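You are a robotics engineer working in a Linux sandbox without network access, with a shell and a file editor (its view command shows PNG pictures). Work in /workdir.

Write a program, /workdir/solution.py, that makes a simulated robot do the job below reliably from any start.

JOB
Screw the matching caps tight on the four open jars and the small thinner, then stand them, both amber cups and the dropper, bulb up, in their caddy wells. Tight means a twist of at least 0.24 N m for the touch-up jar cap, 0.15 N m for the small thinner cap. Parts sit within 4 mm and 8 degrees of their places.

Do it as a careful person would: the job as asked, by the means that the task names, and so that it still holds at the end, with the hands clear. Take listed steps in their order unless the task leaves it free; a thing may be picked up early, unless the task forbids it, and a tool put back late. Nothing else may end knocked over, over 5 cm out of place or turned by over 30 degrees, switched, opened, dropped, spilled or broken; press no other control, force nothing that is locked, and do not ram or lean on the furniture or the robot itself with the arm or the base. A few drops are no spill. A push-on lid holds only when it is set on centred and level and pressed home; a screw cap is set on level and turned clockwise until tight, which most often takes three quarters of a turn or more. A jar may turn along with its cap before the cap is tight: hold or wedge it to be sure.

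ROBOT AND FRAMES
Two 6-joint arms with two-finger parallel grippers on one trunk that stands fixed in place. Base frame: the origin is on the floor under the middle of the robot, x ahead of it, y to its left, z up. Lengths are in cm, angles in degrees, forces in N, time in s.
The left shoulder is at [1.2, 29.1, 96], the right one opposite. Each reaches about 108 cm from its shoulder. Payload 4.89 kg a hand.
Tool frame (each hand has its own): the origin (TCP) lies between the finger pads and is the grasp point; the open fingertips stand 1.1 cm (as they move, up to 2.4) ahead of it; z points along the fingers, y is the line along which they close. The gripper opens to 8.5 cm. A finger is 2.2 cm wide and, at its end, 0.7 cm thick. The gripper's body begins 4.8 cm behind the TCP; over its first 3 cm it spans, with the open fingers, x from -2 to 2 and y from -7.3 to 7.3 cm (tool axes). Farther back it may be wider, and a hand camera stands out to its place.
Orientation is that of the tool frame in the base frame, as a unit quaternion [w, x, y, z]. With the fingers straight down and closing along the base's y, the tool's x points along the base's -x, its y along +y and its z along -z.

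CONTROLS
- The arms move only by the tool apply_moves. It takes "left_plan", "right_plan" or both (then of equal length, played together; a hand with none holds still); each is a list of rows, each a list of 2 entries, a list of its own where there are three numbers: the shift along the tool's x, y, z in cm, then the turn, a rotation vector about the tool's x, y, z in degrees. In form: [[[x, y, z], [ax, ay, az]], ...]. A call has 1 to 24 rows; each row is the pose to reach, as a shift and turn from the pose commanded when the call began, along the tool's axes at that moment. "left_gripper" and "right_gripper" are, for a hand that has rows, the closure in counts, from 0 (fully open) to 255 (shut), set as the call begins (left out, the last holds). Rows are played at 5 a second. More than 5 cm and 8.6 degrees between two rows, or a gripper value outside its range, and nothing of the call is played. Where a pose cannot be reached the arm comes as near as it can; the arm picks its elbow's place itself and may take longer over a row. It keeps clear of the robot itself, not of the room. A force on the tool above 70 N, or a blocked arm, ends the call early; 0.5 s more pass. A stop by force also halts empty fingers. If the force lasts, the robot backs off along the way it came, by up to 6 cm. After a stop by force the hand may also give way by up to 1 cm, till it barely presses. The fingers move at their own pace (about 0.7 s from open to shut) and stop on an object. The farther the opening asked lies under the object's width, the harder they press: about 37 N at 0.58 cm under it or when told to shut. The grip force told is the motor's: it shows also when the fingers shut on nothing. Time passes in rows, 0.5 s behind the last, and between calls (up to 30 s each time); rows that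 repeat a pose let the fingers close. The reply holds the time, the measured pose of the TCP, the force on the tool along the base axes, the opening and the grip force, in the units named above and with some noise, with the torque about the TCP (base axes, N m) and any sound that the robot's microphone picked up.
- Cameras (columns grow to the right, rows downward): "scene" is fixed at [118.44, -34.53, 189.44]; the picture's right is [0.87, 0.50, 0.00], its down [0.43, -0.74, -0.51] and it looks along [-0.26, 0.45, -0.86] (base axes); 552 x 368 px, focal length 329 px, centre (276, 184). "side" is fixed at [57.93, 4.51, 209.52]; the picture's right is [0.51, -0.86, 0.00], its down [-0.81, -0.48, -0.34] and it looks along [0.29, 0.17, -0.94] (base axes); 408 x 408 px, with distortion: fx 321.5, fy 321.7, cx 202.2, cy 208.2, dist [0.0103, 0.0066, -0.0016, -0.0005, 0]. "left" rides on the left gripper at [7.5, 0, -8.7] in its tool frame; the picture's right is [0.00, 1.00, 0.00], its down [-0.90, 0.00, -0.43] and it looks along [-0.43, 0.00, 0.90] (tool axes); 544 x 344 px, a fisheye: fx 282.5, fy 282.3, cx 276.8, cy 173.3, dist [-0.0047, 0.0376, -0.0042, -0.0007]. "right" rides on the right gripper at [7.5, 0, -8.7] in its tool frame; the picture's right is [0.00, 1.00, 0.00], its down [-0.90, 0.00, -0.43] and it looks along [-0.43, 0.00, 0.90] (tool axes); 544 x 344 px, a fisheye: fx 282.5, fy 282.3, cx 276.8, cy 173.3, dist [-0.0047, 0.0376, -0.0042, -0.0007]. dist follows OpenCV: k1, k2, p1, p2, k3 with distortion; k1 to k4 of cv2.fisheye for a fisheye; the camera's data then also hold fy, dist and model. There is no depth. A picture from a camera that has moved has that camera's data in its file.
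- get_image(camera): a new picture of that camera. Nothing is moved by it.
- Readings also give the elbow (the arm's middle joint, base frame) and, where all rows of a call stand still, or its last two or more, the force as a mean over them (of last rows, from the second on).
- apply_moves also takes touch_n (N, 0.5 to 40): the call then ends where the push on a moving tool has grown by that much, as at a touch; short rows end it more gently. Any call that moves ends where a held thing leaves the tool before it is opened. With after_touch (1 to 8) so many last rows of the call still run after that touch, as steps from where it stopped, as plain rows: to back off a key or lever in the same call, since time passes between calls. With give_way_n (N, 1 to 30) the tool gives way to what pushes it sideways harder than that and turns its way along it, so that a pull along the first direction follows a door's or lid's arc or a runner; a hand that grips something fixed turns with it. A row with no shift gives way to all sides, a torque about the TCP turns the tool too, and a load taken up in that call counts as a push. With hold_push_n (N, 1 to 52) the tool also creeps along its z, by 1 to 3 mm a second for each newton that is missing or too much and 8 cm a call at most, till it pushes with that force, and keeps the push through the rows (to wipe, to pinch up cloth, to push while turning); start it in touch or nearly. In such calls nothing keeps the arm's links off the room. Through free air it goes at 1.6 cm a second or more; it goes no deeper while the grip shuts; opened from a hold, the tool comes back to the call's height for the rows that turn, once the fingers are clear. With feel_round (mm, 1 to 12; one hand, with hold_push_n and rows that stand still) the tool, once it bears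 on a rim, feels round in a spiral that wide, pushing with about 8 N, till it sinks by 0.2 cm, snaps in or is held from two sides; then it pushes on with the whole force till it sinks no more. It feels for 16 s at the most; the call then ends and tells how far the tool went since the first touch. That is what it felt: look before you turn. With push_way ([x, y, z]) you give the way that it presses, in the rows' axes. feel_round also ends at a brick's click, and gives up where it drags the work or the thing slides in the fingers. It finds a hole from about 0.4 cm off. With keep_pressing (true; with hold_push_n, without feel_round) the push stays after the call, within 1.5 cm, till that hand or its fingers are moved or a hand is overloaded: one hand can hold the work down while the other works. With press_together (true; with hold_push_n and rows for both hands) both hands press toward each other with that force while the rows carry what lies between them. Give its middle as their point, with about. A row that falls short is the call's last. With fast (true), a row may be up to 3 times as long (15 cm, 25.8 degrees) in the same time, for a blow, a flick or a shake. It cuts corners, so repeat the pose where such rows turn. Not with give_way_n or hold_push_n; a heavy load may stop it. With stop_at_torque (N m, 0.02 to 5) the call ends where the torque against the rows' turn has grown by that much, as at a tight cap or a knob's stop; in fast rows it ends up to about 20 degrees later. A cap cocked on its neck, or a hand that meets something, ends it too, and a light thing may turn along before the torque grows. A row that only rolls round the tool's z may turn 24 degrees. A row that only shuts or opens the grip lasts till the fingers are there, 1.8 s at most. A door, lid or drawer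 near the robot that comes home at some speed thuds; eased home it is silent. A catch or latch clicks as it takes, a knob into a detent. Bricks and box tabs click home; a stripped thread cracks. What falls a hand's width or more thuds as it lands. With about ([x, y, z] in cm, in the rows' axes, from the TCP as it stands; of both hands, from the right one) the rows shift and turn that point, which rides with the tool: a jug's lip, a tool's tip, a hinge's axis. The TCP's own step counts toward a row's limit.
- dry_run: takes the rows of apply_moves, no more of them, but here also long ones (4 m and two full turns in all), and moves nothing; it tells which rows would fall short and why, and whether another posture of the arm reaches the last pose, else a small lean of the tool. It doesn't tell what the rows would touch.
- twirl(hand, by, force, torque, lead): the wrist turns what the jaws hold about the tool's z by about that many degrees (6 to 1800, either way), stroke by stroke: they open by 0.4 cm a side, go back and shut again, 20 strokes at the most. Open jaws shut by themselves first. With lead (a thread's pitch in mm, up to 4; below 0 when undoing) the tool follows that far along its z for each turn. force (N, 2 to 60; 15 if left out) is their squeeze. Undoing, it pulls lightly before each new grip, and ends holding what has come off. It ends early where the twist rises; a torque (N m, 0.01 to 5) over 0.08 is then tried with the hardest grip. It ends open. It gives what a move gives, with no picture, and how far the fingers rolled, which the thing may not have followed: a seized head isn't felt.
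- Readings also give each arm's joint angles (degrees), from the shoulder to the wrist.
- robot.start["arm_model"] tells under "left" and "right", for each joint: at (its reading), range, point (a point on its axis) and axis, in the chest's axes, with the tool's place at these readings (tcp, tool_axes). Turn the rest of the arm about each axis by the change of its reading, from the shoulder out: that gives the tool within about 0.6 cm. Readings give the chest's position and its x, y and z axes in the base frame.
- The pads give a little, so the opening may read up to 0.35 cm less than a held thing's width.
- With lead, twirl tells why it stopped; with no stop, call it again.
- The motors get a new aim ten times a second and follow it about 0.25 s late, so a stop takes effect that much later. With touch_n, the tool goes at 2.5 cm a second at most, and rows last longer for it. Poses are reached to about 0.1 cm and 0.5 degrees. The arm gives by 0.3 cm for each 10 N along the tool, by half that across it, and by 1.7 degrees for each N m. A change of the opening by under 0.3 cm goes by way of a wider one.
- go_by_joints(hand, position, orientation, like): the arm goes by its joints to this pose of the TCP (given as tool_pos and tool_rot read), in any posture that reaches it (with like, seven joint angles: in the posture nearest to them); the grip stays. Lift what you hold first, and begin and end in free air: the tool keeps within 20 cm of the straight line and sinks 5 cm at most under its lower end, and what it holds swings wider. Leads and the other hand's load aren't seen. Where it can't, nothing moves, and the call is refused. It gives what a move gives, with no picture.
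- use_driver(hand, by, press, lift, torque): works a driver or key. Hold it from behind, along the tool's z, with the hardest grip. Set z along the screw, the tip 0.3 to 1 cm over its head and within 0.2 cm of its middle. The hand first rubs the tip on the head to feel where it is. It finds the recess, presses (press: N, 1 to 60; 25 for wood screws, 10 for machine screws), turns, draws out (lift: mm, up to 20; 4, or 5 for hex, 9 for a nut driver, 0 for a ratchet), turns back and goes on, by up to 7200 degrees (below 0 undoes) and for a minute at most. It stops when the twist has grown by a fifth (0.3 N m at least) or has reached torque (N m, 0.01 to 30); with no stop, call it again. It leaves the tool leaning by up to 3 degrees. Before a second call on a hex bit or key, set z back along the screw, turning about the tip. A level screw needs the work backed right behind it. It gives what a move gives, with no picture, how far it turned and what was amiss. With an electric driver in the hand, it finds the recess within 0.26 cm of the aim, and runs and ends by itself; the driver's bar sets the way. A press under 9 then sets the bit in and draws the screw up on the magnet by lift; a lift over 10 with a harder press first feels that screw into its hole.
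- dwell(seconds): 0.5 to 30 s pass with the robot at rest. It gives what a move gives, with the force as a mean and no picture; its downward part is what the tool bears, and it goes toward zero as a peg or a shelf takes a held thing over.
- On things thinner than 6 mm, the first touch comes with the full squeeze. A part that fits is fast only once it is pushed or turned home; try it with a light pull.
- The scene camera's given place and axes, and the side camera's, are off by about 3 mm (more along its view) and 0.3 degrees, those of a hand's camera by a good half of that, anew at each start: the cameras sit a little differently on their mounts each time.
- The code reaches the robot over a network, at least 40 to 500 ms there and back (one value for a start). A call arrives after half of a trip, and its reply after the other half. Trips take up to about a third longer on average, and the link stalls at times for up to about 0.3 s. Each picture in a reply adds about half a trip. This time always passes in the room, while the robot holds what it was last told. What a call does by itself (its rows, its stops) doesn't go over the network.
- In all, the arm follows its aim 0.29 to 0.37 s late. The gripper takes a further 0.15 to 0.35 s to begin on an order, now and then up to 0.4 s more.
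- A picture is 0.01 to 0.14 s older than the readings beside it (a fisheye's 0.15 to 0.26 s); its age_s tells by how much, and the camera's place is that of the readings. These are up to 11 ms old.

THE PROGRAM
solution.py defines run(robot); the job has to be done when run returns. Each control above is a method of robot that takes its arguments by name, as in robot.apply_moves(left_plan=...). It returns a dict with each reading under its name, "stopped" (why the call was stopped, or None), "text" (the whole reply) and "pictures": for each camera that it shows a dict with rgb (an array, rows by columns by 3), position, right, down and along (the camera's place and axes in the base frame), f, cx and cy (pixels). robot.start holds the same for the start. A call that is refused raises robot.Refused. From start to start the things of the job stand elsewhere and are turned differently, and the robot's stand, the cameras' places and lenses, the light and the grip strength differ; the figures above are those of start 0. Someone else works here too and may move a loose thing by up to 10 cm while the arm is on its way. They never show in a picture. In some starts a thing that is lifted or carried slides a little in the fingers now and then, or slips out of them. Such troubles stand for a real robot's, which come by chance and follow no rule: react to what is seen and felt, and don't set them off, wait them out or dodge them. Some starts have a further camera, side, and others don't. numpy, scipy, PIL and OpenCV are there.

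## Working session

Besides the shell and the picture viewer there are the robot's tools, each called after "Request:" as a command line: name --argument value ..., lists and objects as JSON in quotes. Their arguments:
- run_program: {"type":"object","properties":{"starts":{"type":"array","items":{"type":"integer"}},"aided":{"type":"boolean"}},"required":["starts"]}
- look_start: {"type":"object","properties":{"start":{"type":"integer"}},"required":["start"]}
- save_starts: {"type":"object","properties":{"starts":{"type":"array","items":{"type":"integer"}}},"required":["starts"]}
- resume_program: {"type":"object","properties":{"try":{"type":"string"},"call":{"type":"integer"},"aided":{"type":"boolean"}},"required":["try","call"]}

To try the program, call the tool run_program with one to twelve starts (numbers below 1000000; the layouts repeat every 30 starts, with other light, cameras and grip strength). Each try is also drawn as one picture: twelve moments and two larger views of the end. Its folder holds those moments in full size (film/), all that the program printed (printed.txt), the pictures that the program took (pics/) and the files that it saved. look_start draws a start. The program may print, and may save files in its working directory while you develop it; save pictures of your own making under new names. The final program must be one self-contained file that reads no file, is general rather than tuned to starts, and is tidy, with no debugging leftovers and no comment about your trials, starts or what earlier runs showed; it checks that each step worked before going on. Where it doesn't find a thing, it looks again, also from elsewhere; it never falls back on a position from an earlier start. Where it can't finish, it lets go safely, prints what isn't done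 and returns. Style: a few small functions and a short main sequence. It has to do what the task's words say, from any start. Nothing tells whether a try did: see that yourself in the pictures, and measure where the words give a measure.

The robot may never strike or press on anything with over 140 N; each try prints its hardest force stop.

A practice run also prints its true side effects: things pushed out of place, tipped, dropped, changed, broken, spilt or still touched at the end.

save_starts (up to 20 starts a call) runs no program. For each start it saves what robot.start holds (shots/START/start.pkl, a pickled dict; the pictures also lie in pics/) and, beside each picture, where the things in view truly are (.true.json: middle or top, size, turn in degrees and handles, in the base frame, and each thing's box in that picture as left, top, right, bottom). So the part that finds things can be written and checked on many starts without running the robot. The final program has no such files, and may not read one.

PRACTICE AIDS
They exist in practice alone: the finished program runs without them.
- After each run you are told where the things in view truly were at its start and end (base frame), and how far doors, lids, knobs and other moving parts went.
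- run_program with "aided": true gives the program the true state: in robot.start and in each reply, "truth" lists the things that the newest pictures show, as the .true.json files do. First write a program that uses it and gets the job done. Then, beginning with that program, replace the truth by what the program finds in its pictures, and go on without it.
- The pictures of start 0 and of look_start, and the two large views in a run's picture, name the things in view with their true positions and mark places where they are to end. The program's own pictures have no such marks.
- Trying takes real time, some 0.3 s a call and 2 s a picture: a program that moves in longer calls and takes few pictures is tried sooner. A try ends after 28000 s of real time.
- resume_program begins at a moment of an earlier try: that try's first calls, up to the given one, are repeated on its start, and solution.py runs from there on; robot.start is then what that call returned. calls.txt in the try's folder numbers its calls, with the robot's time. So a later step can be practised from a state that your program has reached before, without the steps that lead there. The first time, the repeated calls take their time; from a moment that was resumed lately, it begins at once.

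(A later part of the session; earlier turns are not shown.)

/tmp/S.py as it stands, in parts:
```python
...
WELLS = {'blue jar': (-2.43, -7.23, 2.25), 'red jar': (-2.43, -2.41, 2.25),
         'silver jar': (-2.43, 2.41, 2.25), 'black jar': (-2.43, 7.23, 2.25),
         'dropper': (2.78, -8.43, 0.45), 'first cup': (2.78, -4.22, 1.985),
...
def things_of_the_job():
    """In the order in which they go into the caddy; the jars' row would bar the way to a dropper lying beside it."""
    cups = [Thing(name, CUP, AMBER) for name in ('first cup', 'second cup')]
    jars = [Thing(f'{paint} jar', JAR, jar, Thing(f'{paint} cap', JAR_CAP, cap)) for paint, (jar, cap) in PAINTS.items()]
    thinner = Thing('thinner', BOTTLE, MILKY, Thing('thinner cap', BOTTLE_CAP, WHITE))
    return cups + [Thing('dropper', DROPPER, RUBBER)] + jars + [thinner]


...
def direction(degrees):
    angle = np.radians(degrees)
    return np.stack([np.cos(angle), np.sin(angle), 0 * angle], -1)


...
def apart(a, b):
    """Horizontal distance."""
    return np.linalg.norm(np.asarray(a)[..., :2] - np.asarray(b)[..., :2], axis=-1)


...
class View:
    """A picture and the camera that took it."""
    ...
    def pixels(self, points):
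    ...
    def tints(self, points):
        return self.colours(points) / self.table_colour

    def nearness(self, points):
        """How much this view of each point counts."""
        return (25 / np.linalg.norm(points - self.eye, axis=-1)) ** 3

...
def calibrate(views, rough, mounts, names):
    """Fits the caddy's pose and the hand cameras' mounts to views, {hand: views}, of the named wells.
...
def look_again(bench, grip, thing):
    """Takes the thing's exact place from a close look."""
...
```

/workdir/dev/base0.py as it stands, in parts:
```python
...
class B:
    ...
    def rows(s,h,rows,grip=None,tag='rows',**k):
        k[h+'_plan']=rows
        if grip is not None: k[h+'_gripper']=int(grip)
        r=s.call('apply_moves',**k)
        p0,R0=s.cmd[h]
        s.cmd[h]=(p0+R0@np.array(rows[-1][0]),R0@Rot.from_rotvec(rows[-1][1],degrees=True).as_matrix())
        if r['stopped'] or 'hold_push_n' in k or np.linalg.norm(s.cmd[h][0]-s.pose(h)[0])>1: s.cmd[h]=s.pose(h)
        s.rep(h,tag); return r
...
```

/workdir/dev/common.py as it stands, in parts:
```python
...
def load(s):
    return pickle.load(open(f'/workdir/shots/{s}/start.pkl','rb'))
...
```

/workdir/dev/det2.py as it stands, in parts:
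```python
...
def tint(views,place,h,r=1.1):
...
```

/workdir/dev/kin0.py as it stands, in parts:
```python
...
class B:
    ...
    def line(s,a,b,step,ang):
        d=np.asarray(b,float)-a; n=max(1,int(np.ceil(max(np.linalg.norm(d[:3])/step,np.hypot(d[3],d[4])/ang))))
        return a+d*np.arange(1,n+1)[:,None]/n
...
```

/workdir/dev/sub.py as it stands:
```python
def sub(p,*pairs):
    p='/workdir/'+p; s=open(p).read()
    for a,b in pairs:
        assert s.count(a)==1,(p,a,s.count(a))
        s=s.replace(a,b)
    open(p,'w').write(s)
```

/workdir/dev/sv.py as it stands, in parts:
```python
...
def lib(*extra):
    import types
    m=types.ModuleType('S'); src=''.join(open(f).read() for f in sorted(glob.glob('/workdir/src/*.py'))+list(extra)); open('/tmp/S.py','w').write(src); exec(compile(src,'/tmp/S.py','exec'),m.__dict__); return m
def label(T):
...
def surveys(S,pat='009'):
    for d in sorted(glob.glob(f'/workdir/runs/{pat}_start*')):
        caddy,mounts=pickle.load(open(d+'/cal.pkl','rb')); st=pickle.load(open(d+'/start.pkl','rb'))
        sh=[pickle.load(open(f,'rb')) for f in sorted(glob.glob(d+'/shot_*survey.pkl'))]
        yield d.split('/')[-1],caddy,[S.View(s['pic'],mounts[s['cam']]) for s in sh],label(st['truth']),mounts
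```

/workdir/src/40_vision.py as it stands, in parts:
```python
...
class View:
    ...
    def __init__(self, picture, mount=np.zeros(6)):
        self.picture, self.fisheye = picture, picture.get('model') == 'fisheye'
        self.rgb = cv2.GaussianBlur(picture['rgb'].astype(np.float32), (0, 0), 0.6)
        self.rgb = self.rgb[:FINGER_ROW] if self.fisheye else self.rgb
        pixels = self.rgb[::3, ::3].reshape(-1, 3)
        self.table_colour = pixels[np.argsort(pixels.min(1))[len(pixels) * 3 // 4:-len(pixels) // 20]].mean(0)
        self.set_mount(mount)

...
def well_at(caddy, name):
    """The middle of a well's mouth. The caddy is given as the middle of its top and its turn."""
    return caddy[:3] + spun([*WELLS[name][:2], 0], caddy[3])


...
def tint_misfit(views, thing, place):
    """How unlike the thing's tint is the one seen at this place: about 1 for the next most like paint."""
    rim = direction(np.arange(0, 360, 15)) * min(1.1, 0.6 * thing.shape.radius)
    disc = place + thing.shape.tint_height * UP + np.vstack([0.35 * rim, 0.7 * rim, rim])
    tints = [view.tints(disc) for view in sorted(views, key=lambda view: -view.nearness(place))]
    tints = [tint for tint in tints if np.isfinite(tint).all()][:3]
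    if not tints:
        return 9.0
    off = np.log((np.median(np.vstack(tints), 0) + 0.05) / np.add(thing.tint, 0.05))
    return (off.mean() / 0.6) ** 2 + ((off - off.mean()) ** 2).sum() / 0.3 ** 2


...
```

```bash
cd /workdir; cat src/70_skills.py src/80_main.py; cat dev/hook.py; cat dev/build.sh dev/lg.sh
```

```text
# ---------------------------------------------------------------- picking, placing and fitting

MOST_DABS = 20


def come_down(bench, arm, goal, **options):
    """Travels to above the goal and comes down to it. Returns by how much it fell short."""
    travel(bench, arm, shifted(goal, RISE), **options)
    return arm.lower(goal)


def pick_up(bench, grip, thing):
    arm = grip.arm
    look_again(bench, grip, thing)
    if thing.lying:
        pose = bulb_pose(arm, thing, thing.place, grip.tilt)
    else:
        pose = pose_for(thing.place, foot_in_hand(thing.shape, grip.tilt), grip.heading, grip.tilt)
    if come_down(bench, arm, pose, opening=opening_for(thing.shape)) > 0.5:
        raise Setback(f'the fingers met something on their way down to the {thing.name}')
    arm.settle(pose, 0.15)
    arm.stay(opening=CUP_SQUEEZE if thing.shape is CUP else SHUT)
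    if not arm.holds(thing.shape.top_width):
        raise Setback(f'the fingers did not close on the {thing.name}')
    arm.take(thing, thing.place)


def set_down(bench, arm, pose):
    """Lowers the load till the table bears it, with the hand at about this pose, and lets go."""
    short = come_down(bench, arm, shifted(pose, -UP))
    if not 0.2 < short < 2.2:
        bench.clutter = np.vstack([bench.clutter, arm.point(arm.foot)])
        raise Setback(f'the {arm.load.name} did not come to rest on the table')
    arm.load.place = np.r_[arm.point(arm.foot)[:2], bench.table]
    arm.release()


def fetch(bench, grips, thing, turning=False):
    """Returns the best of the grips for the thing, after carrying it to where that works if need be."""
    cost, taker, carrier, spot = plan_errand(bench, grips, thing, turning)
    if cost == np.inf:
        raise Setback(f'no hand gets at the {thing.name}')
    if carrier:
        pick_up(bench, regrips(bench, [carrier], thing, thing.place)[0], thing)
        set_down(bench, carrier.arm, pose_for(spot, carrier.arm.foot, carrier.heading, carrier.tilt))
    return taker


def dab(arm, pose, fit):
    """Hops over to the pose, where the load would just touch, and bears down. Returns how far it sinks."""
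    hop, press = shifted(pose, 0.35 * UP), shifted(pose, -0.25 * UP)
    arm.follow([np.r_[arm.pose[:2], hop[2], arm.pose[3:]], hop, hop, press, press, press])
    for _ in range(5):
        if arm.read('contact_force')[2] < 0.5 * fit.push and pose[2] - arm.pose[2] < fit.depth + 0.6:
            arm.press_down(fit.push)
    return pose[2] - arm.pose[2]


def after_miss(belief, spots, arm, fit):
    """The belief in each spot as the right one, after a miss: it is not here, and it lies where the lever points."""
    foot, force = arm.point(arm.foot), arm.read('contact_force')
    moment = 100 * arm.read('moment') - np.cross(foot - arm.pose[:3], force)
    push, distance = max(force[2], 1), apart(spots, foot) + 1e-6
    misfit = apart(fit.lever * (spots - foot) / distance[..., None], np.cross(UP, moment) / push)
    belief = belief * (0.05 + np.exp(-0.5 * (misfit / (0.5 + 2.5 / push)) ** 2))
    belief = belief * (1 - 0.8 * np.exp(-0.5 * (distance / fit.slack) ** 2))
    return cv2.GaussianBlur(belief / belief.max(), (0, 0), 1.5)


def home_in(bench, grip, mouth, twiddle=0):
    """Dabs the load onto the mouth, each time where it most likely goes in, till it does; sliding would drag the work.

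    The hand turns by the twiddle between dabs."""
    arm, fit = grip.arm, FITS[grip.arm.load.shape]
    spots = grid(mouth, 0.9, 0.02)
    belief = np.exp(-0.5 * (apart(spots, mouth) / 0.2) ** 2)
    if come_down(bench, arm, pose_for(mouth + 0.5 * UP, arm.foot, grip.heading, grip.tilt)) > 1.0:
        raise Setback(f'the {arm.load.name} met something on its way down')
    sunk = mouth[2] - arm.point(arm.foot)[2] if arm.point(arm.foot)[2] > mouth[2] + 0.75 else 0
    for count in range(MOST_DABS):
        arm.foot = arm.foot + min(sunk, 0) * UP @ arm.axes     # an early touch: the load has slid down in the fingers
        aim = summit(cv2.GaussianBlur(belief, (0, 0), 5), spots)
        sunk = dab(arm, pose_for(aim, arm.foot, grip.heading - twiddle * count, grip.tilt), fit)
        if sunk > fit.depth + 0.6:
            break
        if sunk > fit.depth - 0.4:
            return
        belief = after_miss(belief, spots, arm, fit)
    raise Setback(f'the {arm.load.name} did not go home')


# ---------------------------------------------------------------- the steps of the job

MEETING_POINT = np.array([66.0, -8.0, 96.0])    # where the left hand holds a vessel whose cap the right one turns


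def put_cap_on(bench, vessel):
    """Seats the cap, turns it on as far as the wrist goes and lifts the vessel by it. Returns the arm that did."""
    cap = vessel.cap
    grips = [min(bench.grips([0]), key=lambda grip: 1.2 * plan_errand(bench, [grip], vessel, turning=True).cost
                 + plan_errand(bench, [grip], cap).cost)]
    turn = fetch(bench, grips, vessel, turning=True)
    pick_up(bench, fetch(bench, grips, cap), cap)
    look_again(bench, turn, vessel)
    home_in(bench, turn, vessel.place + vessel.shape.height * UP, twiddle=5)
    turn.arm.roll(min(turn.arm.roll_left, 300), hold_push_n=12)
    vessel.shape, vessel.tint, vessel.cap = vessel.closure.shape, cap.tint, None
    turn.arm.take(vessel, np.r_[turn.arm.point(turn.arm.foot)[:2], bench.table])
    return turn.arm


def hold_still(holder, vessel):
    holder.stay(opening=SHUT)
    if not holder.holds(2 * vessel.shape.radius - 0.15):
        raise Setback(f'the other hand did not close on the {vessel.name}')


def turn_tight(arm, holder, vessel):
    """Turns the cap in long strokes while it runs freely, then in short steps. Returns the twist reached."""
    twist = 0.0
    for _ in range(20):
        if arm.roll_left < 12:
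            holder.stay(opening=6.5)
            arm.roll(-300)
            hold_still(holder, vessel)
        if twist < 0.06:
            arm.roll(min(arm.roll_left - 6, 190), per_row=8, stop_at_torque=0.08)
        arm.roll(4, per_row=2)
        twist = (arm.read('moment')[2] - holder.read('moment')[2]) / 2
        if twist > vessel.closure.twist:
            break
    return twist


def tighten(bench, arm, vessel):
    """Turns the cap tight in mid-air, while the other hand holds the vessel from the side."""
    holder, mirror = bench.other(arm), MIRROR[arm.hand]
    meeting, waist = MEETING_POINT * [1, mirror, 1], arm.foot - [0, 0, vessel.closure.hold_height]
    travel(bench, arm, pose_for(meeting, waist, neutral_heading(arm.hand, meeting) + 160, 0))
    hold = pose_for(arm.point(waist), [0, 0, 1.0], -50 * mirror, 80)
    before = shifted(hold, -8 * tool_axes(hold)[:, 2])
    holder.move(before, pace=BRISK, opening=6.5)
    holder.move(hold)
    holder.settle(hold, 0.12)
    hold_still(holder, vessel)
    vessel.needs_tightening = turn_tight(arm, holder, vessel) < 1.25 * vessel.closure.least_twist
    holder.stay(opening=6.5)
    holder.move(before)
    if vessel.needs_tightening:
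        raise Setback(f'the cap of the {vessel.name} did not come tight')


def close(bench, vessel):
    if vessel.cap:
        arm = put_cap_on(bench, vessel)
    else:
        grip = fetch(bench, bench.grips([0]), vessel)
        pick_up(bench, grip, vessel)
        arm = grip.arm
    tighten(bench, arm, vessel)
    set_down(bench, arm, arm.origin)


def stow(bench, thing):
    floor = bench.floor_of_well(thing)
    start = fetch(bench, stowing_grips(bench, thing), thing)
    end = regrips(bench, [tipped(start, thing)], thing, floor)[0]
    pick_up(bench, start, thing)
    if thing.lying:     # from now on its tip counts as its foot
        to_tip = BULB_TO_TIP * direction(thing.pointing) + (0.7 - BULB_TO_TIP * np.radians(DROPPER_SLOPE)) * UP
        end.arm.foot += to_tip @ tool_axes(end.arm.origin) * [1, 0, 1]
    view = look_at(bench, end.arm, floor + WELL_DEPTH * UP, end.heading)
    mouth = sight_wells(view, bench.caddy, [thing.name], 0.8).get(thing.name)
    if mouth is None:
        raise Setback(f'the well for the {thing.name} is not where it was')
    home_in(bench, end, mouth)
    thing.place, thing.stowed = floor, True
    end.arm.release()
    if not shows_at([look_at(bench, end.arm, floor + thing.shape.height * UP, end.heading)], thing, floor):
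        raise Setback(f'the {thing.name} does not show in its well')


def free_hands(bench):
    """Backs the empty hands away from whatever they were at, and sets down what is still held."""
    for arm in sorted(bench.arms, key=lambda arm: arm.load is not None):
        if arm.load:
            put_back(bench, arm)
        elif apart(arm.pose, arm.rest) > 3:
            arm.stay(opening=arm.opening + 1.4)
            arm.move(drawn_in(arm.hand, shifted(arm.pose, -8 * arm.axes[:, 2])))


def put_back(bench, arm):
    """Sets the load down where it was taken, or on a free spot if that has proved blocked."""
    pose, thing = arm.origin, arm.load
    foot = pose[:3] + tool_axes(pose) @ arm.foot
    if apart(bench.clutter, foot).min(initial=9) < 1:
        thing.place = foot
        for _, spot in bench.free_spots(thing):
            grips = regrips(bench, [Grip(0, arm, pose[4], None)], thing, spot)
            if grips:
                pose = pose_for(spot, arm.foot, grips[0].heading, pose[4])
                break
    arm.rise()
    set_down(bench, arm, pose)


# ---------------------------------------------------------------- the job

MOST_SETBACKS, MOST_ROUNDS = 4, 16


def to_do(bench):
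    """The things that are not yet in their wells and are still worth another try."""
    return [thing for thing in bench.things if not thing.stowed and thing.setbacks < MOST_SETBACKS]


def attempt(step, bench, thing):
    try:
        step(bench, thing)
    except Setback:
        thing.setbacks += 1
        raise


def require_seen(bench, thing):
    for part in filter(None, (thing, thing.cap)):
        if part.place is None:
            raise Setback(f'the {part.name} is not to be seen')


def work(bench):
    """All caps first, starting with those that lie nearest to their vessels; then the caddy."""
    for thing in to_do(bench):
        attempt(require_seen, bench, thing)
    vessels = [thing for thing in to_do(bench) if thing.needs_tightening]
    for vessel in sorted(vessels, key=lambda vessel: apart(vessel.place, (vessel.cap or vessel).place)):
        attempt(close, bench, vessel)
    while to_do(bench):
        ready = (thing for thing in to_do(bench) if plan_errand(bench, stowing_grips(bench, thing), thing).taker)
        attempt(stow, bench, next(ready, to_do(bench)[0]))


def run(robot):
    bench = Bench(robot)
    for _ in range(MOST_ROUNDS):
        try:
            survey(bench)
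            if not to_do(bench):
                break
            work(bench)
        except Setback as setback:
            print(f'Setback: {setback}.')
            recover(bench)
    for arm in bench.arms:
        cross_over(bench, arm, arm.rest)
    for thing in bench.things:
        if not thing.stowed:
            print(f'Not done: the {thing.name} is not {"closed tight" if thing.needs_tightening else "in its well"}.')


def recover(bench):
    for _ in range(4):
        try:
            return free_hands(bench)
        except Setback as setback:
            print(f'Setback while freeing the hands: {setback}.')


# ---- development logging
import sys, pickle, time, traceback
np.set_printoptions(suppress=True, linewidth=250, precision=2)
_N=[0]; _SEEN={}; _B=[None]
def _short(n): return n.replace('touch-up ','').replace('small thinner','thi').replace('amber measuring ','').replace('paint ','')
def _log(arm,tag):
    r=arm.readings; h=arm.hand; p=arm.pose
    extra=[l[:160] for l in r['text'].split('\n') if l and not l.startswith(('clock','left_','right_','chest','stopped','left joints allow','right joints allow'))]
    T=[(_short(t['name']),t['centre'],t.get('yaw'),t.get('tilt')) for t in r.get('truth') or [] if apart(t['centre'],p)<6 and 'caddy' not in t['name']]
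    rel=''
    if arm.load and r.get('truth'):
        c=[np.array(t['centre']) for t in r['truth'] if 'caddy' not in t['name']]
        if c:
            c=min(c,key=lambda c:np.linalg.norm(c-p[:3])); rel=f'rel{((c-p[:3])@arm.axes).round(1)}'
    print(f"t{r['clock']} {h[0]} {tag} p{p} F{r[h+'_contact_force']} M{r[h+'_moment']} w{arm.opening} g{r[h+'_grasp_force']}",rel,(r['stopped'] or '')[:130],extra or '',str(T).replace("'",'').replace(',',''))
_play=Arm.play
def _logged_play(self,rows,opening=None,**o):
    try: return _play(self,rows,opening,**o)
    finally: _log(self,' '.join(f'{k}={v}' for k,v in o.items() if k not in('push_way',) and v)+(f' open={opening:.1f}' if opening is not None else '')+f' n{len(rows)}')
Arm.play=_logged_play
def _view(self):
    r=self.robot.get_image(camera=self.hand); _N[0]+=1; who=[f.name for f in traceback.extract_stack()]
    tag=next((w for w in ('look_around','look_again','stow') if w in who),'x')
    b=_B[0]
    pickle.dump({'pic':r['pictures'][self.hand],'cam':self.hand,'truth':r.get('truth'),'pose':self.pose,'axes':self.axes,'mount':self.mount,'caddy':b.caddy,'load':self.load and self.load.name,'foot':self.foot,
                 'things':[(t.name,t.place,t.stowed,t.cap is not None) for t in b.with_caps()]},open(f'shot_{_N[0]:03d}_{tag}.pkl','wb'))
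    print('SHOT',_N[0],tag); _SEEN['truth']=r.get('truth')
    return View(r['pictures'][self.hand],self.mount)
Arm.view=_view
def _err(place):
    T=_SEEN.get('truth')
    if place is None or not T: return None
    t=min(T,key=lambda t:apart(t['centre'],place)); return _short(t['name']),(place[:2]-t['centre'][:2]).round(2)
def _wrap(name,after=None,before=None):
    f=globals()[name]
    def g(*a,**k):
        if before: print('>>',name,before(*a,**k))
        t0=time.process_time(); out=f(*a,**k)
        if after: print('<<',name,after(out,*a,**k),f'cpu{time.process_time()-t0:.1f}')
        return out
    globals()[name]=g
_g=lambda g:g and f'{g.arm.hand} tilt {g.tilt:.0f} head {g.heading:.0f} cost {g.cost:.1f}'
_wrap('close',before=lambda b,t:t.name); _wrap('stow',before=lambda b,t:t.name); _wrap('tighten',before=lambda b,a,t:t.name)
_wrap('pick_up',before=lambda b,g,t:(t.name,_g(g))); _wrap('set_down',before=lambda b,a,p:(a.load.name,p))
_wrap('home_in',before=lambda b,g,m,**k:(g.arm.load.name,_g(g),m,g.arm.foot),after=lambda *a,**k:'home')
_wrap('dab',after=lambda o,a,p,f:f'sunk {o:.2f} at {a.point(a.foot)} lever {np.cross(UP,100*a.read("moment")-np.cross(a.axes@a.foot,a.read("contact_force")))[:2]/max(a.read("contact_force")[2],1)}')
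_wrap('turn_tight',after=lambda o,*a:o)
_wrap('confirm',after=lambda o,v,t,p,*a:(t.name,p,o,_err(o),round(pinpoint(v,p,t.shape.arcs,2.0)[1]/t.shape.usual_score,2),round(tint_misfit([v],t,p if o is None else o),2)))
_wrap('sight_dropper',after=lambda o,*a:o)
def _sa(v,t,p):
    P=grid(p,.8,.1); s=likeness(v,P,[t.shape])[t.shape]; return round(float(s.max()),2),round(tint_misfit(v,t,summit(s,P)),2),(summit(s,P)-p)[:2]
_wrap('shows_at',after=lambda o,v,t,p:(t.name,bool(o),_sa(v,t,p)))
_wrap('calibrate',after=lambda o,v,r,m,n:(r,o))
_wrap('glimpse_caddy',after=lambda o,b,v:b.caddy)
_wrap('survey',after=lambda o,b:[(t.name,None if t.place is None else t.place[:2],t.stowed) for t in b.with_caps()])
_init=Bench.__init__
def _binit(self,robot): _init(self,robot); _B[0]=self
Bench.__init__=_binit
_run=run
def run(robot):
    out=sys.stdout; sys.stdout=open('log.txt','w',buffering=1); pickle.dump(robot.start,open('start.pkl','wb'))
    try: _run(robot)
    except Exception: print('CRASH',traceback.format_exc())
    finally:
        sys.stdout=out; L=open('log.txt').read().split('\n')
        for l in L:
            if l.startswith(('Setback','Not done','CRASH')): print(l[:150])
        print('clock',_B[0].arms[0].readings['clock'],'surveys',_B[0].surveys,'dabs',sum(l.startswith('<< dab') for l in L),'twists',[l.split()[2][:4] for l in L if l.startswith('<< turn_tight')])
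#!/bin/bash
cd /workdir; cat src/*.py > solution.py; [ "$1" = dev ] && cat dev/hook.py >> solution.py; python3 -m py_compile solution.py && wc -l solution.py; rm -rf __pycache__
#!/bin/bash
sed -E 's/hold_push_n/push/; s/fast=True //; s/\["(left|right) joints allow[^"]*"\]//; s/ +/ /g; s/None//g; s/\(ner cap/(cap/; s/\[ /[/g; s/, /,/g' | cut -c1-${1:-200}
```

```bash
cd /workdir; for s in 0 1 9; do echo == $s; grep -A20 CRASH runs/012_start$s/log.txt | tail -12; done; for s in 0 1 3 4 9 13; do echo == $s; grep -E '^<< (confirm|shows_at)|^Setback' runs/012_start$s/log.txt | sed 's/array//g; s/ \+/ /g; s/np.float64//g; s/np.float32//g' | grep -E 'None|False|Setback' | cut -c1-170; done
```

```text
== 0
                                ~^^^^^^^^
  File "solution.py", line 873, in survey
    find_things(bench, sum(views.values(), []))
    ~~~~~~~~~~~^^^^^^^^^^^^^^^^^^^^^^^^^^^^^^^^
  File "solution.py", line 844, in find_things
    found = sight_standing(views, standing, places, ~over_caddy(places, bench.caddy, 1))
  File "solution.py", line 596, in sight_standing
    best = np.max(list(scores.values()), 0) * allowed
           ~~~~~~^^^^^^^^^^^^^^^^^^^^^^^^^^
    return _wrapreduction(a, np.maximum, 'max', axis, None, out,
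                          keepdims=keepdims, initial=initial, where=where)
== 1
                                ~^^^^^^^^
  File "solution.py", line 873, in survey
    find_things(bench, sum(views.values(), []))
    ~~~~~~~~~~~^^^^^^^^^^^^^^^^^^^^^^^^^^^^^^^^
  File "solution.py", line 844, in find_things
    found = sight_standing(views, standing, places, ~over_caddy(places, bench.caddy, 1))
  File "solution.py", line 596, in sight_standing
    best = np.max(list(scores.values()), 0) * allowed
           ~~~~~~^^^^^^^^^^^^^^^^^^^^^^^^^^
    return _wrapreduction(a, np.maximum, 'max', axis, None, out,
                          keepdims=keepdims, initial=initial, where=where)
== 9
                                ~^^^^^^^^
  File "solution.py", line 873, in survey
    find_things(bench, sum(views.values(), []))
    ~~~~~~~~~~~^^^^^^^^^^^^^^^^^^^^^^^^^^^^^^^^
  File "solution.py", line 844, in find_things
    found = sight_standing(views, standing, places, ~over_caddy(places, bench.caddy, 1))
  File "solution.py", line 596, in sight_standing
    best = np.max(list(scores.values()), 0) * allowed
           ~~~~~~^^^^^^^^^^^^^^^^^^^^^^^^^^
    return _wrapreduction(a, np.maximum, 'max', axis, None, out,
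                          keepdims=keepdims, initial=initial, where=where)
== 0
Setback: the fingers did not close on the thinner cap.
<< confirm ('blue jar', ([76.05, 12.23, 74.07]), None, None, (1.37), (1.34)) cpu0.1
Setback: the blue jar is not where it was.
<< confirm ('blue jar', ([76.06, 12.24, 73.99]), None, None, (1.28), (1.63)) cpu0.1
Setback: the blue jar is not where it was.
== 1
Setback: the red jar is not to be seen.
== 3
<< confirm ('red jar', ([83.03, 39.71, 74. ]), None, None, (1.22), (4.32)) cpu0.1
Setback: the red jar is not where it was.
<< confirm ('red jar', ([83.16, 39.69, 74.03]), None, None, (1.16), (7.11)) cpu0.1
Setback: the red jar is not where it was.
<< confirm ('red jar', ([83.17, 39.71, 73.96]), None, None, (1.13), (6.37)) cpu0.1
Setback: the red jar is not where it was.
Setback: the blue jar is not to be seen.
<< confirm ('red jar', ([83.19, 39.71, 73.91]), None, None, (1.19), (6.84)) cpu0.1
Setback: the red jar is not where it was.
<< confirm ('blue jar', ([80.01, -6.87, 73.97]), None, None, (1.37), (1.32)) cpu0.1
Setback: the blue jar is not where it was.
<< shows_at ('dropper', False, (0.38, (0.26), ([-0.27, 0.75]))) cpu0.1
Setback: the dropper is not to be seen.
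<< shows_at ('dropper', False, (0.38, (0.21), ([-0.17, 0.52]))) cpu0.1
Setback: the dropper is not to be seen.
<< shows_at ('dropper', False, (0.41, (0.13), ([-0.19, 0.53]))) cpu0.1
Setback: the dropper is not to be seen.
<< shows_at ('dropper', False, (0.33, (0.25), ([-0.08, 0.7 ]))) cpu0.1
Setback: the dropper is not to be seen.
<< shows_at ('dropper', False, (0.36, (0.16), ([-0.33, 0.52]))) cpu0.1
== 4
<< confirm ('red jar', ([78.54, 16. , 74.13]), None, None, (1.21), (6.31)) cpu0.1
Setback: the red jar is not where it was.
<< confirm ('red jar', ([78.52, 16.01, 74.17]), None, None, (1.26), (6.87)) cpu0.1
Setback: the red jar is not where it was.
<< confirm ('red jar', ([78.52, 16. , 74.18]), None, None, (1.2), (6.41)) cpu0.1
Setback: the red jar is not where it was.
<< confirm ('red jar', ([78.49, 15.99, 74.02]), None, None, (1.27), (4.26)) cpu0.1
Setback: the red jar is not where it was.
<< shows_at ('dropper', False, (0.5, (0.22), ([-0.12, -0.02]))) cpu0.1
Setback: the dropper is not to be seen.
<< shows_at ('dropper', False, (0.43, (0.16), ([0.02, 0.01]))) cpu0.1
Setback: the dropper is not to be seen.
== 9
Setback: the fingers did not close on the blue cap.
Setback: the first cup did not go home.
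Setback: the fingers met something on their way down to the black jar.
<< shows_at ('dropper', False, (0.5, (0.16), ([-0.09, -0.11]))) cpu0.1
Setback: the dropper is not to be seen.
Setback: the black jar did not go home.
== 13
<< confirm ('red jar', ([86.9 , 39.53, 74.06]), None, None, (1.23), (5.61)) cpu0.1
Setback: the red jar is not where it was.
<< confirm ('red jar', ([86.9 , 39.52, 74.09]), None, None, (1.18), (3.79)) cpu0.1
Setback: the red jar is not where it was.
<< confirm ('red jar', ([86.92, 39.55, 74.04]), None, None, (1.25), (6.71)) cpu0.1
Setback: the red jar is not where it was.
<< confirm ('red jar', ([86.91, 39.52, 74.09]), None, None, (1.2), (6.76)) cpu0.1
Setback: the red jar is not where it was.
Setback: the thinner did not go home.
<< shows_at ('dropper', False, (0.45, (0.27), ([ 0.05, -0.02]))) cpu0.1
Setback: the dropper is not to be seen.
<< shows_at ('dropper', False, (0.4, (0.24), ([ 0.05, -0.08]))) cpu0.1
Setback: the dropper is not to be seen.
<< shows_at ('dropper', False, (0.46, (0.2), ([-0. , -0.01]))) cpu0.1
Setback: the dropper is not to be seen.
<< shows_at ('dropper', False, (0.36, (0.21), ([0.02, 0.04]))) cpu0.1
Setback: the dropper is not to be seen.
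<< shows_at ('dropper', False, (0.35, (0.21), ([-0.05, -0.01]))) cpu0.1
<< shows_at ('dropper', False, (0.37, (0.36), ([-0.11, 0.14]))) cpu0.1
```

```bash
cd /workdir; cat dev/sv.py; cat dev/mont.py; cat dev/det5.py; ls runs/012_start3 | head -80; grep -B3 "<< confirm ('red jar'" runs/012_start3/log.txt | grep SHOT; grep -B3 "<< confirm ('blue jar'" runs/012_start3/log.txt | grep SHOT
```

```text
import pickle,glob,sys,time,numpy as np,cv2
np.set_printoptions(suppress=True,linewidth=200,precision=2)
def lib(*extra):
    import types
    m=types.ModuleType('S'); src=''.join(open(f).read() for f in sorted(glob.glob('/workdir/src/*.py'))+list(extra)); open('/tmp/S.py','w').write(src); exec(compile(src,'/tmp/S.py','exec'),m.__dict__); return m
def label(T):
    out={}; cnt={}
    for t in T:
        n=t['name']; k=cnt[n]=cnt.get(n,-1)+1
        col=('black','silver','red','blue')
        name={'touch-up jar':lambda:col[k]+' jar','touch-up jar cap':lambda:col[k]+' cap','small thinner bottle':lambda:'thinner','small thinner cap':lambda:'thinner cap',
              'amber measuring cup':lambda:('first cup','second cup')[k],'paint dropper':lambda:'dropper','paint caddy':lambda:'caddy'}.get(n,lambda:n+str(k))()
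        out[name]=t
    return out
def surveys(S,pat='009'):
    for d in sorted(glob.glob(f'/workdir/runs/{pat}_start*')):
        caddy,mounts=pickle.load(open(d+'/cal.pkl','rb')); st=pickle.load(open(d+'/start.pkl','rb'))
        sh=[pickle.load(open(f,'rb')) for f in sorted(glob.glob(d+'/shot_*survey.pkl'))]
        yield d.split('/')[-1],caddy,[S.View(s['pic'],mounts[s['cam']]) for s in sh],label(st['truth']),mounts
import sys,cv2,numpy as np
out=sys.argv[1]; cols=int(sys.argv[2]); sc=float(sys.argv[3]); fs=sys.argv[4:]
ims=[]
for f in fs:
    im=cv2.imread(f); im=cv2.resize(im,None,fx=sc,fy=sc,interpolation=cv2.INTER_CUBIC if sc>1 else cv2.INTER_AREA)
    cv2.putText(im,f.split('/')[-1][:-4],(3,14),0,0.45,(0,255,255),1); ims.append(im)
H=max(i.shape[0] for i in ims);W=max(i.shape[1] for i in ims)
ims=[cv2.copyMakeBorder(i,0,H-i.shape[0],0,W-i.shape[1],0) for i in ims]
while len(ims)%cols: ims.append(ims[0]*0)
cv2.imwrite(out,np.vstack([np.hstack(ims[i:i+cols]) for i in range(0,len(ims),cols)]))
import sys; sys.path.insert(0,'dev')
from sv import *
S=lib(); ims=[]
for name,caddy,views,T,_ in surveys(S):
    things=S.things_of_the_job(); th=things[:-1]+[t.cap for t in things if t.cap]
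    c=np.r_[caddy[:2],caddy[2]-2.4]; places=S.grid(c,48,.2); t0=time.time()
    found=S.sight_standing(views,th,places,~S.over_caddy(places,caddy,1)); t1=time.time()
    err=lambda t,p:min(S.apart(p,T[n]['centre']) for n in ((t.name,) if 'cup' not in t.name else ('first cup','second cup')))
    e={t.name:err(t,p) for t,p in found.items()}
    mis=max((S.tint_misfit(views,t,p),t.name) for t,p in found.items())
    d=S.sight_dropper(views,c,48,caddy); t=T['dropper']; u=t['yaw']+96.3; b=np.array(t['centre'])-3.9*S.direction(u)
    conf=[]
    for t,p in found.items():
        v=max([v for v in views if np.isfinite(v.colours(p+np.array([[3,0,0],[-3,0,0],[0,3,0],[0,-3,0],[0,0,t.shape.height+1]]))).all()],key=lambda v:v.nearness(p)); q=S.confirm(v,t,p); conf.append((9 if q is None else round(err(t,q),2),t.name))
    print(name,len(found),f'{max(e.values()):.2f} tint {mis[0]:.2f} {mis[1]}','drop',d and (S.spun(d[0]-b,-u)[:2],round((d[1]-u+180)%360-180),S.tube_likeness(views,d[0],np.array([d[1],d[1]+180]))),max(conf),f'{t1-t0:.0f}s {time.time()-t1:.0f}s',flush=True)
    P=S.grid(c,48,.4); cl=S.sight_clutter(views,P); im=np.clip(S.overhead(views,P)*220,0,255).astype(np.uint8); im[cl]=im[cl]//2+np.uint8([127,0,127]); ims.append(im[::-1])
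cv2.imwrite('pics/clut.png',np.vstack([np.hstack(ims[:6]),np.hstack(ims[6:12])])[...,::-1])
calls.txt
film
film.png
log.txt
pics
printed.txt
shot_001_look_around.pkl
shot_002_look_around.pkl
shot_003_look_around.pkl
shot_004_look_around.pkl
shot_005_look_around.pkl
shot_006_look_around.pkl
shot_007_look_around.pkl
shot_008_look_around.pkl
shot_009_look_around.pkl
shot_010_look_around.pkl
shot_011_look_around.pkl
shot_012_look_around.pkl
shot_013_look_around.pkl
shot_014_look_around.pkl
shot_015_look_again.pkl
shot_016_look_around.pkl
shot_017_look_around.pkl
shot_018_look_around.pkl
shot_019_look_around.pkl
shot_020_look_around.pkl
shot_021_look_around.pkl
shot_022_look_around.pkl
shot_023_look_around.pkl
shot_024_look_around.pkl
shot_025_look_around.pkl
shot_026_look_around.pkl
shot_027_look_around.pkl
shot_028_look_around.pkl
shot_029_look_around.pkl
shot_030_look_again.pkl
shot_031_look_around.pkl
shot_032_look_around.pkl
shot_033_look_around.pkl
shot_034_look_around.pkl
shot_035_look_around.pkl
shot_036_look_around.pkl
shot_037_look_around.pkl
shot_038_look_around.pkl
shot_039_look_around.pkl
shot_040_look_around.pkl
shot_041_look_around.pkl
shot_042_look_around.pkl
shot_043_look_around.pkl
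shot_044_look_around.pkl
shot_045_look_again.pkl
shot_046_look_around.pkl
shot_047_look_around.pkl
shot_048_look_around.pkl
shot_049_look_around.pkl
shot_050_look_around.pkl
shot_051_look_around.pkl
shot_052_look_around.pkl
shot_053_look_around.pkl
shot_054_look_around.pkl
shot_055_look_around.pkl
shot_056_look_around.pkl
shot_057_look_around.pkl
shot_058_look_around.pkl
shot_059_look_around.pkl
shot_060_look_around.pkl
shot_061_look_around.pkl
shot_062_look_around.pkl
shot_063_look_around.pkl
shot_064_look_around.pkl
shot_065_look_around.pkl
shot_066_look_around.pkl
shot_067_look_around.pkl
shot_068_look_around.pkl
shot_069_look_around.pkl
shot_070_look_around.pkl
shot_071_look_around.pkl
shot_072_look_around.pkl
shot_073_look_around.pkl
shot_074_look_again.pkl
SHOT 15 look_again
SHOT 30 look_again
SHOT 45 look_again
SHOT 74 look_again
SHOT 97 look_again
SHOT 99 look_again
SHOT 115 look_again
SHOT 125 look_again
```

```bash
cd /workdir; cat > dev/close1.py <<'E'
import sys; sys.path.insert(0,'dev')
from sv import *
S=lib(); ims=[]
for d in sorted(glob.glob('runs/012_start*')):
    seen=set()
    for f in sorted(glob.glob(d+'/shot_*look_again.pkl')):
        s=pickle.load(open(f,'rb')); v=S.View(s['pic'],s['mount'])
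        c=[(np.linalg.norm(v.pixels(p+2.5*S.UP)-[276,110]),n,p,cap) for n,p,st,cap in s['things'] if p is not None and not st]
        _,n,p,cap=min(c,key=lambda c:c[0])
        if 'jar' not in n or not cap or (n,bool(s['load'])) in seen: continue
        seen.add((n,bool(s['load'])))
        x,y=v.pixels(p+2.5*S.UP).astype(int); im=cv2.copyMakeBorder(s['pic']['rgb'],60,60,60,60,0)[y+20:y+100,x+20:x+100]
        im=cv2.resize(im,None,fx=2,fy=2,interpolation=cv2.INTER_CUBIC)
        for q in v.pixels(p+2*S.UP+S.direction(np.arange(0,360,30))*1.02): cv2.circle(im,tuple(((q-[x-40,y-40])*2).astype(int)),1,(0,255,0),-1)
        cv2.putText(im,d[14:]+' '+n[:6],(3,14),0,0.45,(255,255,0),1); ims.append((n,im))
ims=[i for n,i in sorted(ims,key=lambda a:a[0])]
while len(ims)%8: ims.append(ims[0]*0)
cv2.imwrite('pics/close1.png',np.vstack([np.hstack(ims[i:i+8]) for i in range(0,len(ims),8)])[...,::-1])
E
python3 dev/close1.py
```

```text
(no output)
```

View /workdir/pics/close1.png

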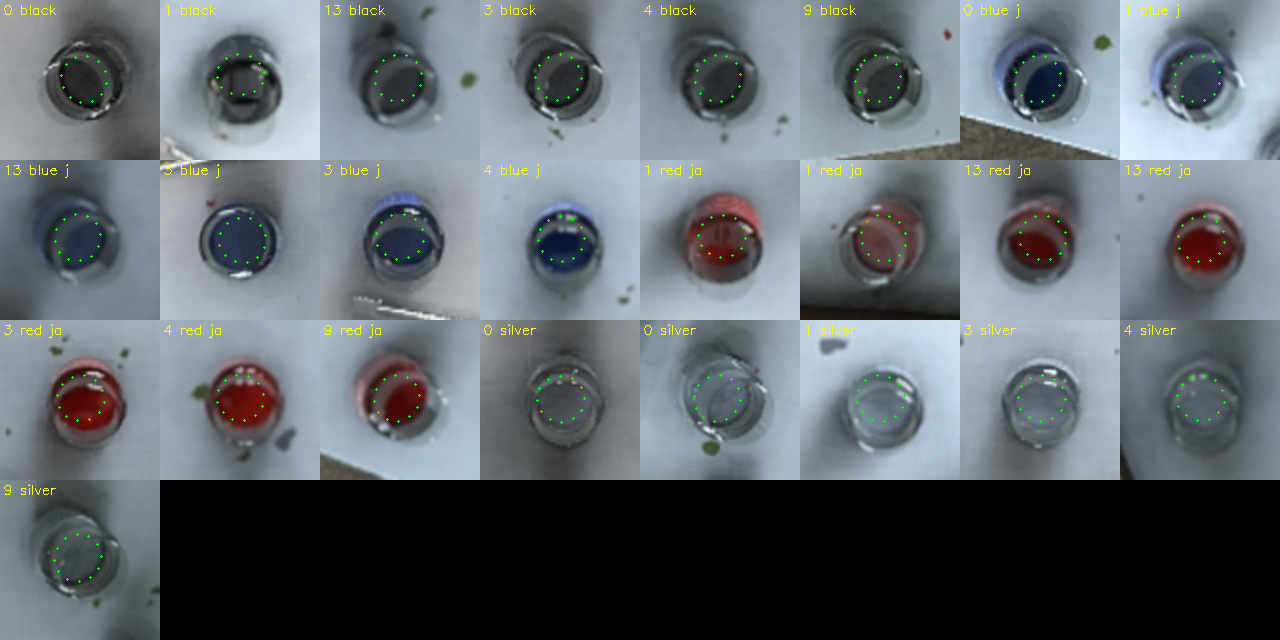

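```bash
cd /workdir; cat >> dev/sv.py <<'E'
def surveys12(S,pat='012',first_only=True):
    """(name, caddy, views, labelled start truth, shots) for the surveys of full runs"""
    import re
    for d in sorted(glob.glob(f'/workdir/runs/{pat}_start*')):
        st=pickle.load(open(d+'/start.pkl','rb')); fs=sorted(glob.glob(d+'/shot_*.pkl')); groups=[]; cur=[]
        for i,f in enumerate(fs):
            if 'look_around' in f: cur.append(f)
            if len(cur)==14: groups.append((cur,fs[min(i+1,len(fs)-1)])); cur=[]
        for k,(g,nxt) in enumerate(groups[:1] if first_only else groups):
            sh=[pickle.load(open(f,'rb')) for f in g]
            n=pickle.load(open(nxt,'rb'))
            mounts={s['cam']:s['mount'] for s in sh}
            caddy,mounts,_=S.calibrate({h:[S.View(s['pic']) for s in sh if s['cam']==h] for h in mounts},n['caddy'],mounts,[t[0] for t in sh[0]['things'] if t[0] in S.WELLS and not t[2]]) if k==0 else (sh[0]['caddy'],mounts,0)
            yield d.split('/')[-1]+f'#{k}',caddy,[S.View(s['pic'],mounts[s['cam']]) for s in sh],label(st['truth']) if st.get('truth') else None,sh
E
cat > dev/tint1.py <<'E'
import sys; sys.path.insert(0,'dev')
from sv import *
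import itertools
S=lib(); rows=[]
for name,caddy,views,T,_ in itertools.chain(surveys(S),surveys12(S)):
    things=S.things_of_the_job(); th=[t for t in things if t.name!='dropper']+[t.cap for t in things if t.cap]
    for t in th:
        p=np.r_[T[t.name]['centre'][:2],74]
        rim = S.direction(np.arange(0, 360, 15)) * min(1.1, 0.6 * t.shape.radius)
        disc = p + t.shape.tint_height * S.UP + np.vstack([0.35 * rim, 0.7 * rim, rim])
        for v in views:
            x=v.tints(disc)
            if np.isfinite(x).all() and v.nearness(p)>0.15: rows.append((name,t.name,np.median(x,0),float(v.nearness(p)),np.degrees(np.arctan2(S.apart(v.eye,p),v.eye[2]-76))))
pickle.dump(rows,open('dev/tints.pkl','wb'))
import matplotlib; matplotlib.use('Agg'); import matplotlib.pyplot as plt
fig,ax=plt.subplots(1,3,figsize=(18,6))
col={'blue jar':'b','red jar':'r','silver jar':'gray','black jar':'k','blue cap':'c','red cap':'m','silver cap':'g','black cap':'y','first cup':'orange','second cup':'orange','thinner':'pink','thinner cap':'lime'}
for n,c in col.items():
    x=np.array([r[2] for r in rows if r[1]==n]); a=np.array([r[4] for r in rows if r[1]==n])
    ax[0].scatter(x[:,0]-x[:,1],x[:,2]-x[:,1],c=c,s=5,label=n); ax[1].scatter(x[:,0]-x[:,2],x[:,1],c=c,s=5); ax[2].scatter(a,x[:,1],c=c,s=5)
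ax[0].legend(); ax[0].set_xlabel('R-G'); ax[0].set_ylabel('B-G'); ax[1].set_xlabel('R-B'); ax[1].set_ylabel('G'); plt.tight_layout(); plt.savefig('pics/tint1.png',dpi=80)
E
python3 dev/tint1.py
```

```text
Traceback (most recent call last):
  File "/workdir/dev/tint1.py", line 15, in <module>
    import matplotlib; matplotlib.use('Agg'); import matplotlib.pyplot as plt
    ^^^^^^^^^^^^^^^^^
ModuleNotFoundError: No module named 'matplotlib'
```

View /workdir/pics/tint1.png

```text
The path /workdir/pics/tint1.png does not exist. Please provide a valid path.
```

```bash
cd /workdir; cat > dev/tint2.py <<'E'
import pickle,numpy as np,cv2
rows=pickle.load(open('dev/tints.pkl','rb'))
col={'blue jar':(255,0,0),'red jar':(0,0,255),'silver jar':(130,130,130),'black jar':(0,0,0),'blue cap':(255,200,0),'red cap':(255,0,255),'silver cap':(0,160,0),'black cap':(0,140,140),'first cup':(0,140,255),'second cup':(0,140,255),'thinner':(180,150,255),'thinner cap':(0,255,0)}
def plot(fx,fy,xr,yr,title):
    im=np.full((600,600,3),255,np.uint8); px=lambda x,y:(int((x-xr[0])/(xr[1]-xr[0])*600),int(600-(y-yr[0])/(yr[1]-yr[0])*600))
    for t in np.arange(-2,2,.2):
        cv2.line(im,px(t,-9),px(t,9),(220,)*3); cv2.line(im,px(-9,t),px(9,t),(220,)*3); cv2.putText(im,f'{t:.1f}',(px(t,0)[0],595),0,.35,(0,0,0)); cv2.putText(im,f'{t:.1f}',(2,px(0,t)[1]),0,.35,(0,0,0))
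    for r in rows: cv2.circle(im,px(fx(r),fy(r)),2,col[r[1]],-1)
    cv2.putText(im,title,(40,20),0,.6,(0,0,0)); return im
cv2.imwrite('pics/tint1.png',np.hstack([plot(lambda r:r[2][0]-r[2][2],lambda r:r[2][1],(-.8,1),(0,1.3),'R-B vs G'),plot(lambda r:(r[2][0]-r[2][2])/(r[2][0]+r[2][2]),lambda r:r[2].max(),(-1,1),(0,1.3),'(R-B)/(R+B) vs max')]))
E
python3 dev/tint2.py
```

```text
(no output)
```

View /workdir/pics/tint1.png

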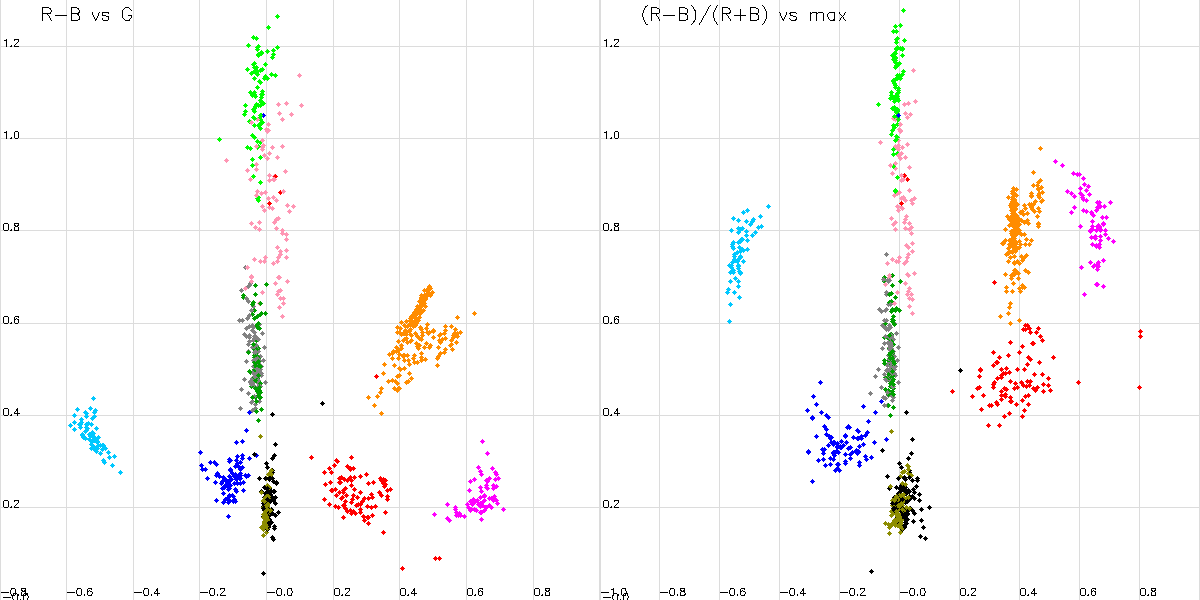

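```bash
cd /workdir; cat dev/sub.py; python3 - <<'E'
import sys; sys.path.insert(0,'dev')
from sub import sub
sub('src/40_vision.py',("""    off = np.log((np.median(np.vstack(tints), 0) + 0.05) / np.add(thing.tint, 0.05))
""","""    tint = np.median(np.vstack(tints), 0)
    tint += (0.57 - tint) * max(0, 0.42 - 2 * tint.min())   # seen through a jar's mouth, paint lacks the glass's haze
    off = np.log((tint + 0.05) / np.add(thing.tint, 0.05))
"""))
E
cat > dev/close2.py <<'E'
import sys; sys.path.insert(0,'dev')
from sv import *
S=lib(); ims=[]
for d in ['runs/012_start3','runs/012_start13','runs/012_start9']:
    fs=sorted(glob.glob(d+'/shot_*.pkl')); n=0
    for f in fs[-14:]:
        s=pickle.load(open(f,'rb')); v=S.View(s['pic'],s['mount'])
        p=S.well_at(s['caddy'],'dropper')-1.85*S.UP
        x,y=v.pixels(p+8*S.UP).astype(int)
        if not (10<x<534 and 0<y<200): continue
        im=cv2.copyMakeBorder(s['pic']['rgb'],60,60,60,60,0)[y+20:y+100,x+20:x+100]
        im=cv2.resize(im,None,fx=2,fy=2,interpolation=cv2.INTER_CUBIC)
        for q in v.pixels(p+S.UP*np.array([[1.85],[8],[9.2],[10.7]])): cv2.circle(im,tuple(((q-[x-40,y-40])*2).astype(int)),1,(0,255,0),-1)
        cv2.putText(im,d[14:]+' '+f[-19:-16],(3,14),0,0.45,(255,255,0),1); ims.append(im)
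    print([t for t in s['truth'] if 'drop' in t['name']],p)
while len(ims)%8: ims.append(ims[0]*0)
cv2.imwrite('pics/close1.png',np.vstack([np.hstack(ims[i:i+8]) for i in range(0,len(ims),8)])[...,::-1])
E
python3 dev/close2.py; grep -h "shows_at ('dropper'" runs/012_start*/log.txt | grep True
```

```text
def sub(p,*pairs):
    p='/workdir/'+p; s=open(p).read()
    for a,b in pairs:
        assert s.count(a)==1,(p,a,s.count(a))
        s=s.replace(a,b)
    open(p,'w').write(s)
[{'name': 'paint dropper', 'centre': [90.1, 7.2, 79.9], 'size': [1.4, 1.4, 10.6], 'yaw': 45.0, 'tilt': 3, 'foot_top_z': [74.6, 85.3]}] [90.08  6.88 74.51]
[{'name': 'paint dropper', 'centre': [91.7, 4.5, 79.9], 'size': [1.4, 1.4, 10.6], 'yaw': 29.0, 'tilt': 0, 'foot_top_z': [74.6, 85.3]}] [91.62  4.55 74.59]
[{'name': 'paint dropper', 'centre': [80.2, 0.6, 79.9], 'size': [1.4, 1.4, 10.6], 'yaw': 44.0, 'tilt': 0, 'foot_top_z': [74.6, 85.2]}] [80.19  0.47 74.6 ]
<< shows_at ('dropper', True, (0.55, np.float64(0.35), array([-0.74, -0.17]))) cpu0.0
<< shows_at ('dropper', True, (0.67, np.float64(0.56), array([0.21, 0.09]))) cpu0.0
<< shows_at ('dropper', True, (0.61, np.float64(0.64), array([ 0.2 , -0.04]))) cpu0.0
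<< shows_at ('dropper', True, (0.54, np.float64(0.75), array([0.04, 0.64]))) cpu0.0
<< shows_at ('dropper', True, (0.57, np.float64(0.84), array([0.05, 0.03]))) cpu0.0
<< shows_at ('dropper', True, (0.61, np.float64(0.2), array([-0.04,  0.05]))) cpu0.2
<< shows_at ('dropper', True, (0.59, np.float64(0.31), array([-0.31,  0.02]))) cpu0.0
<< shows_at ('dropper', True, (0.53, np.float64(0.2), array([ 0.1 , -0.06]))) cpu0.1
<< shows_at ('dropper', True, (0.68, np.float64(0.24), array([-0.02,  0.  ]))) cpu0.1
```

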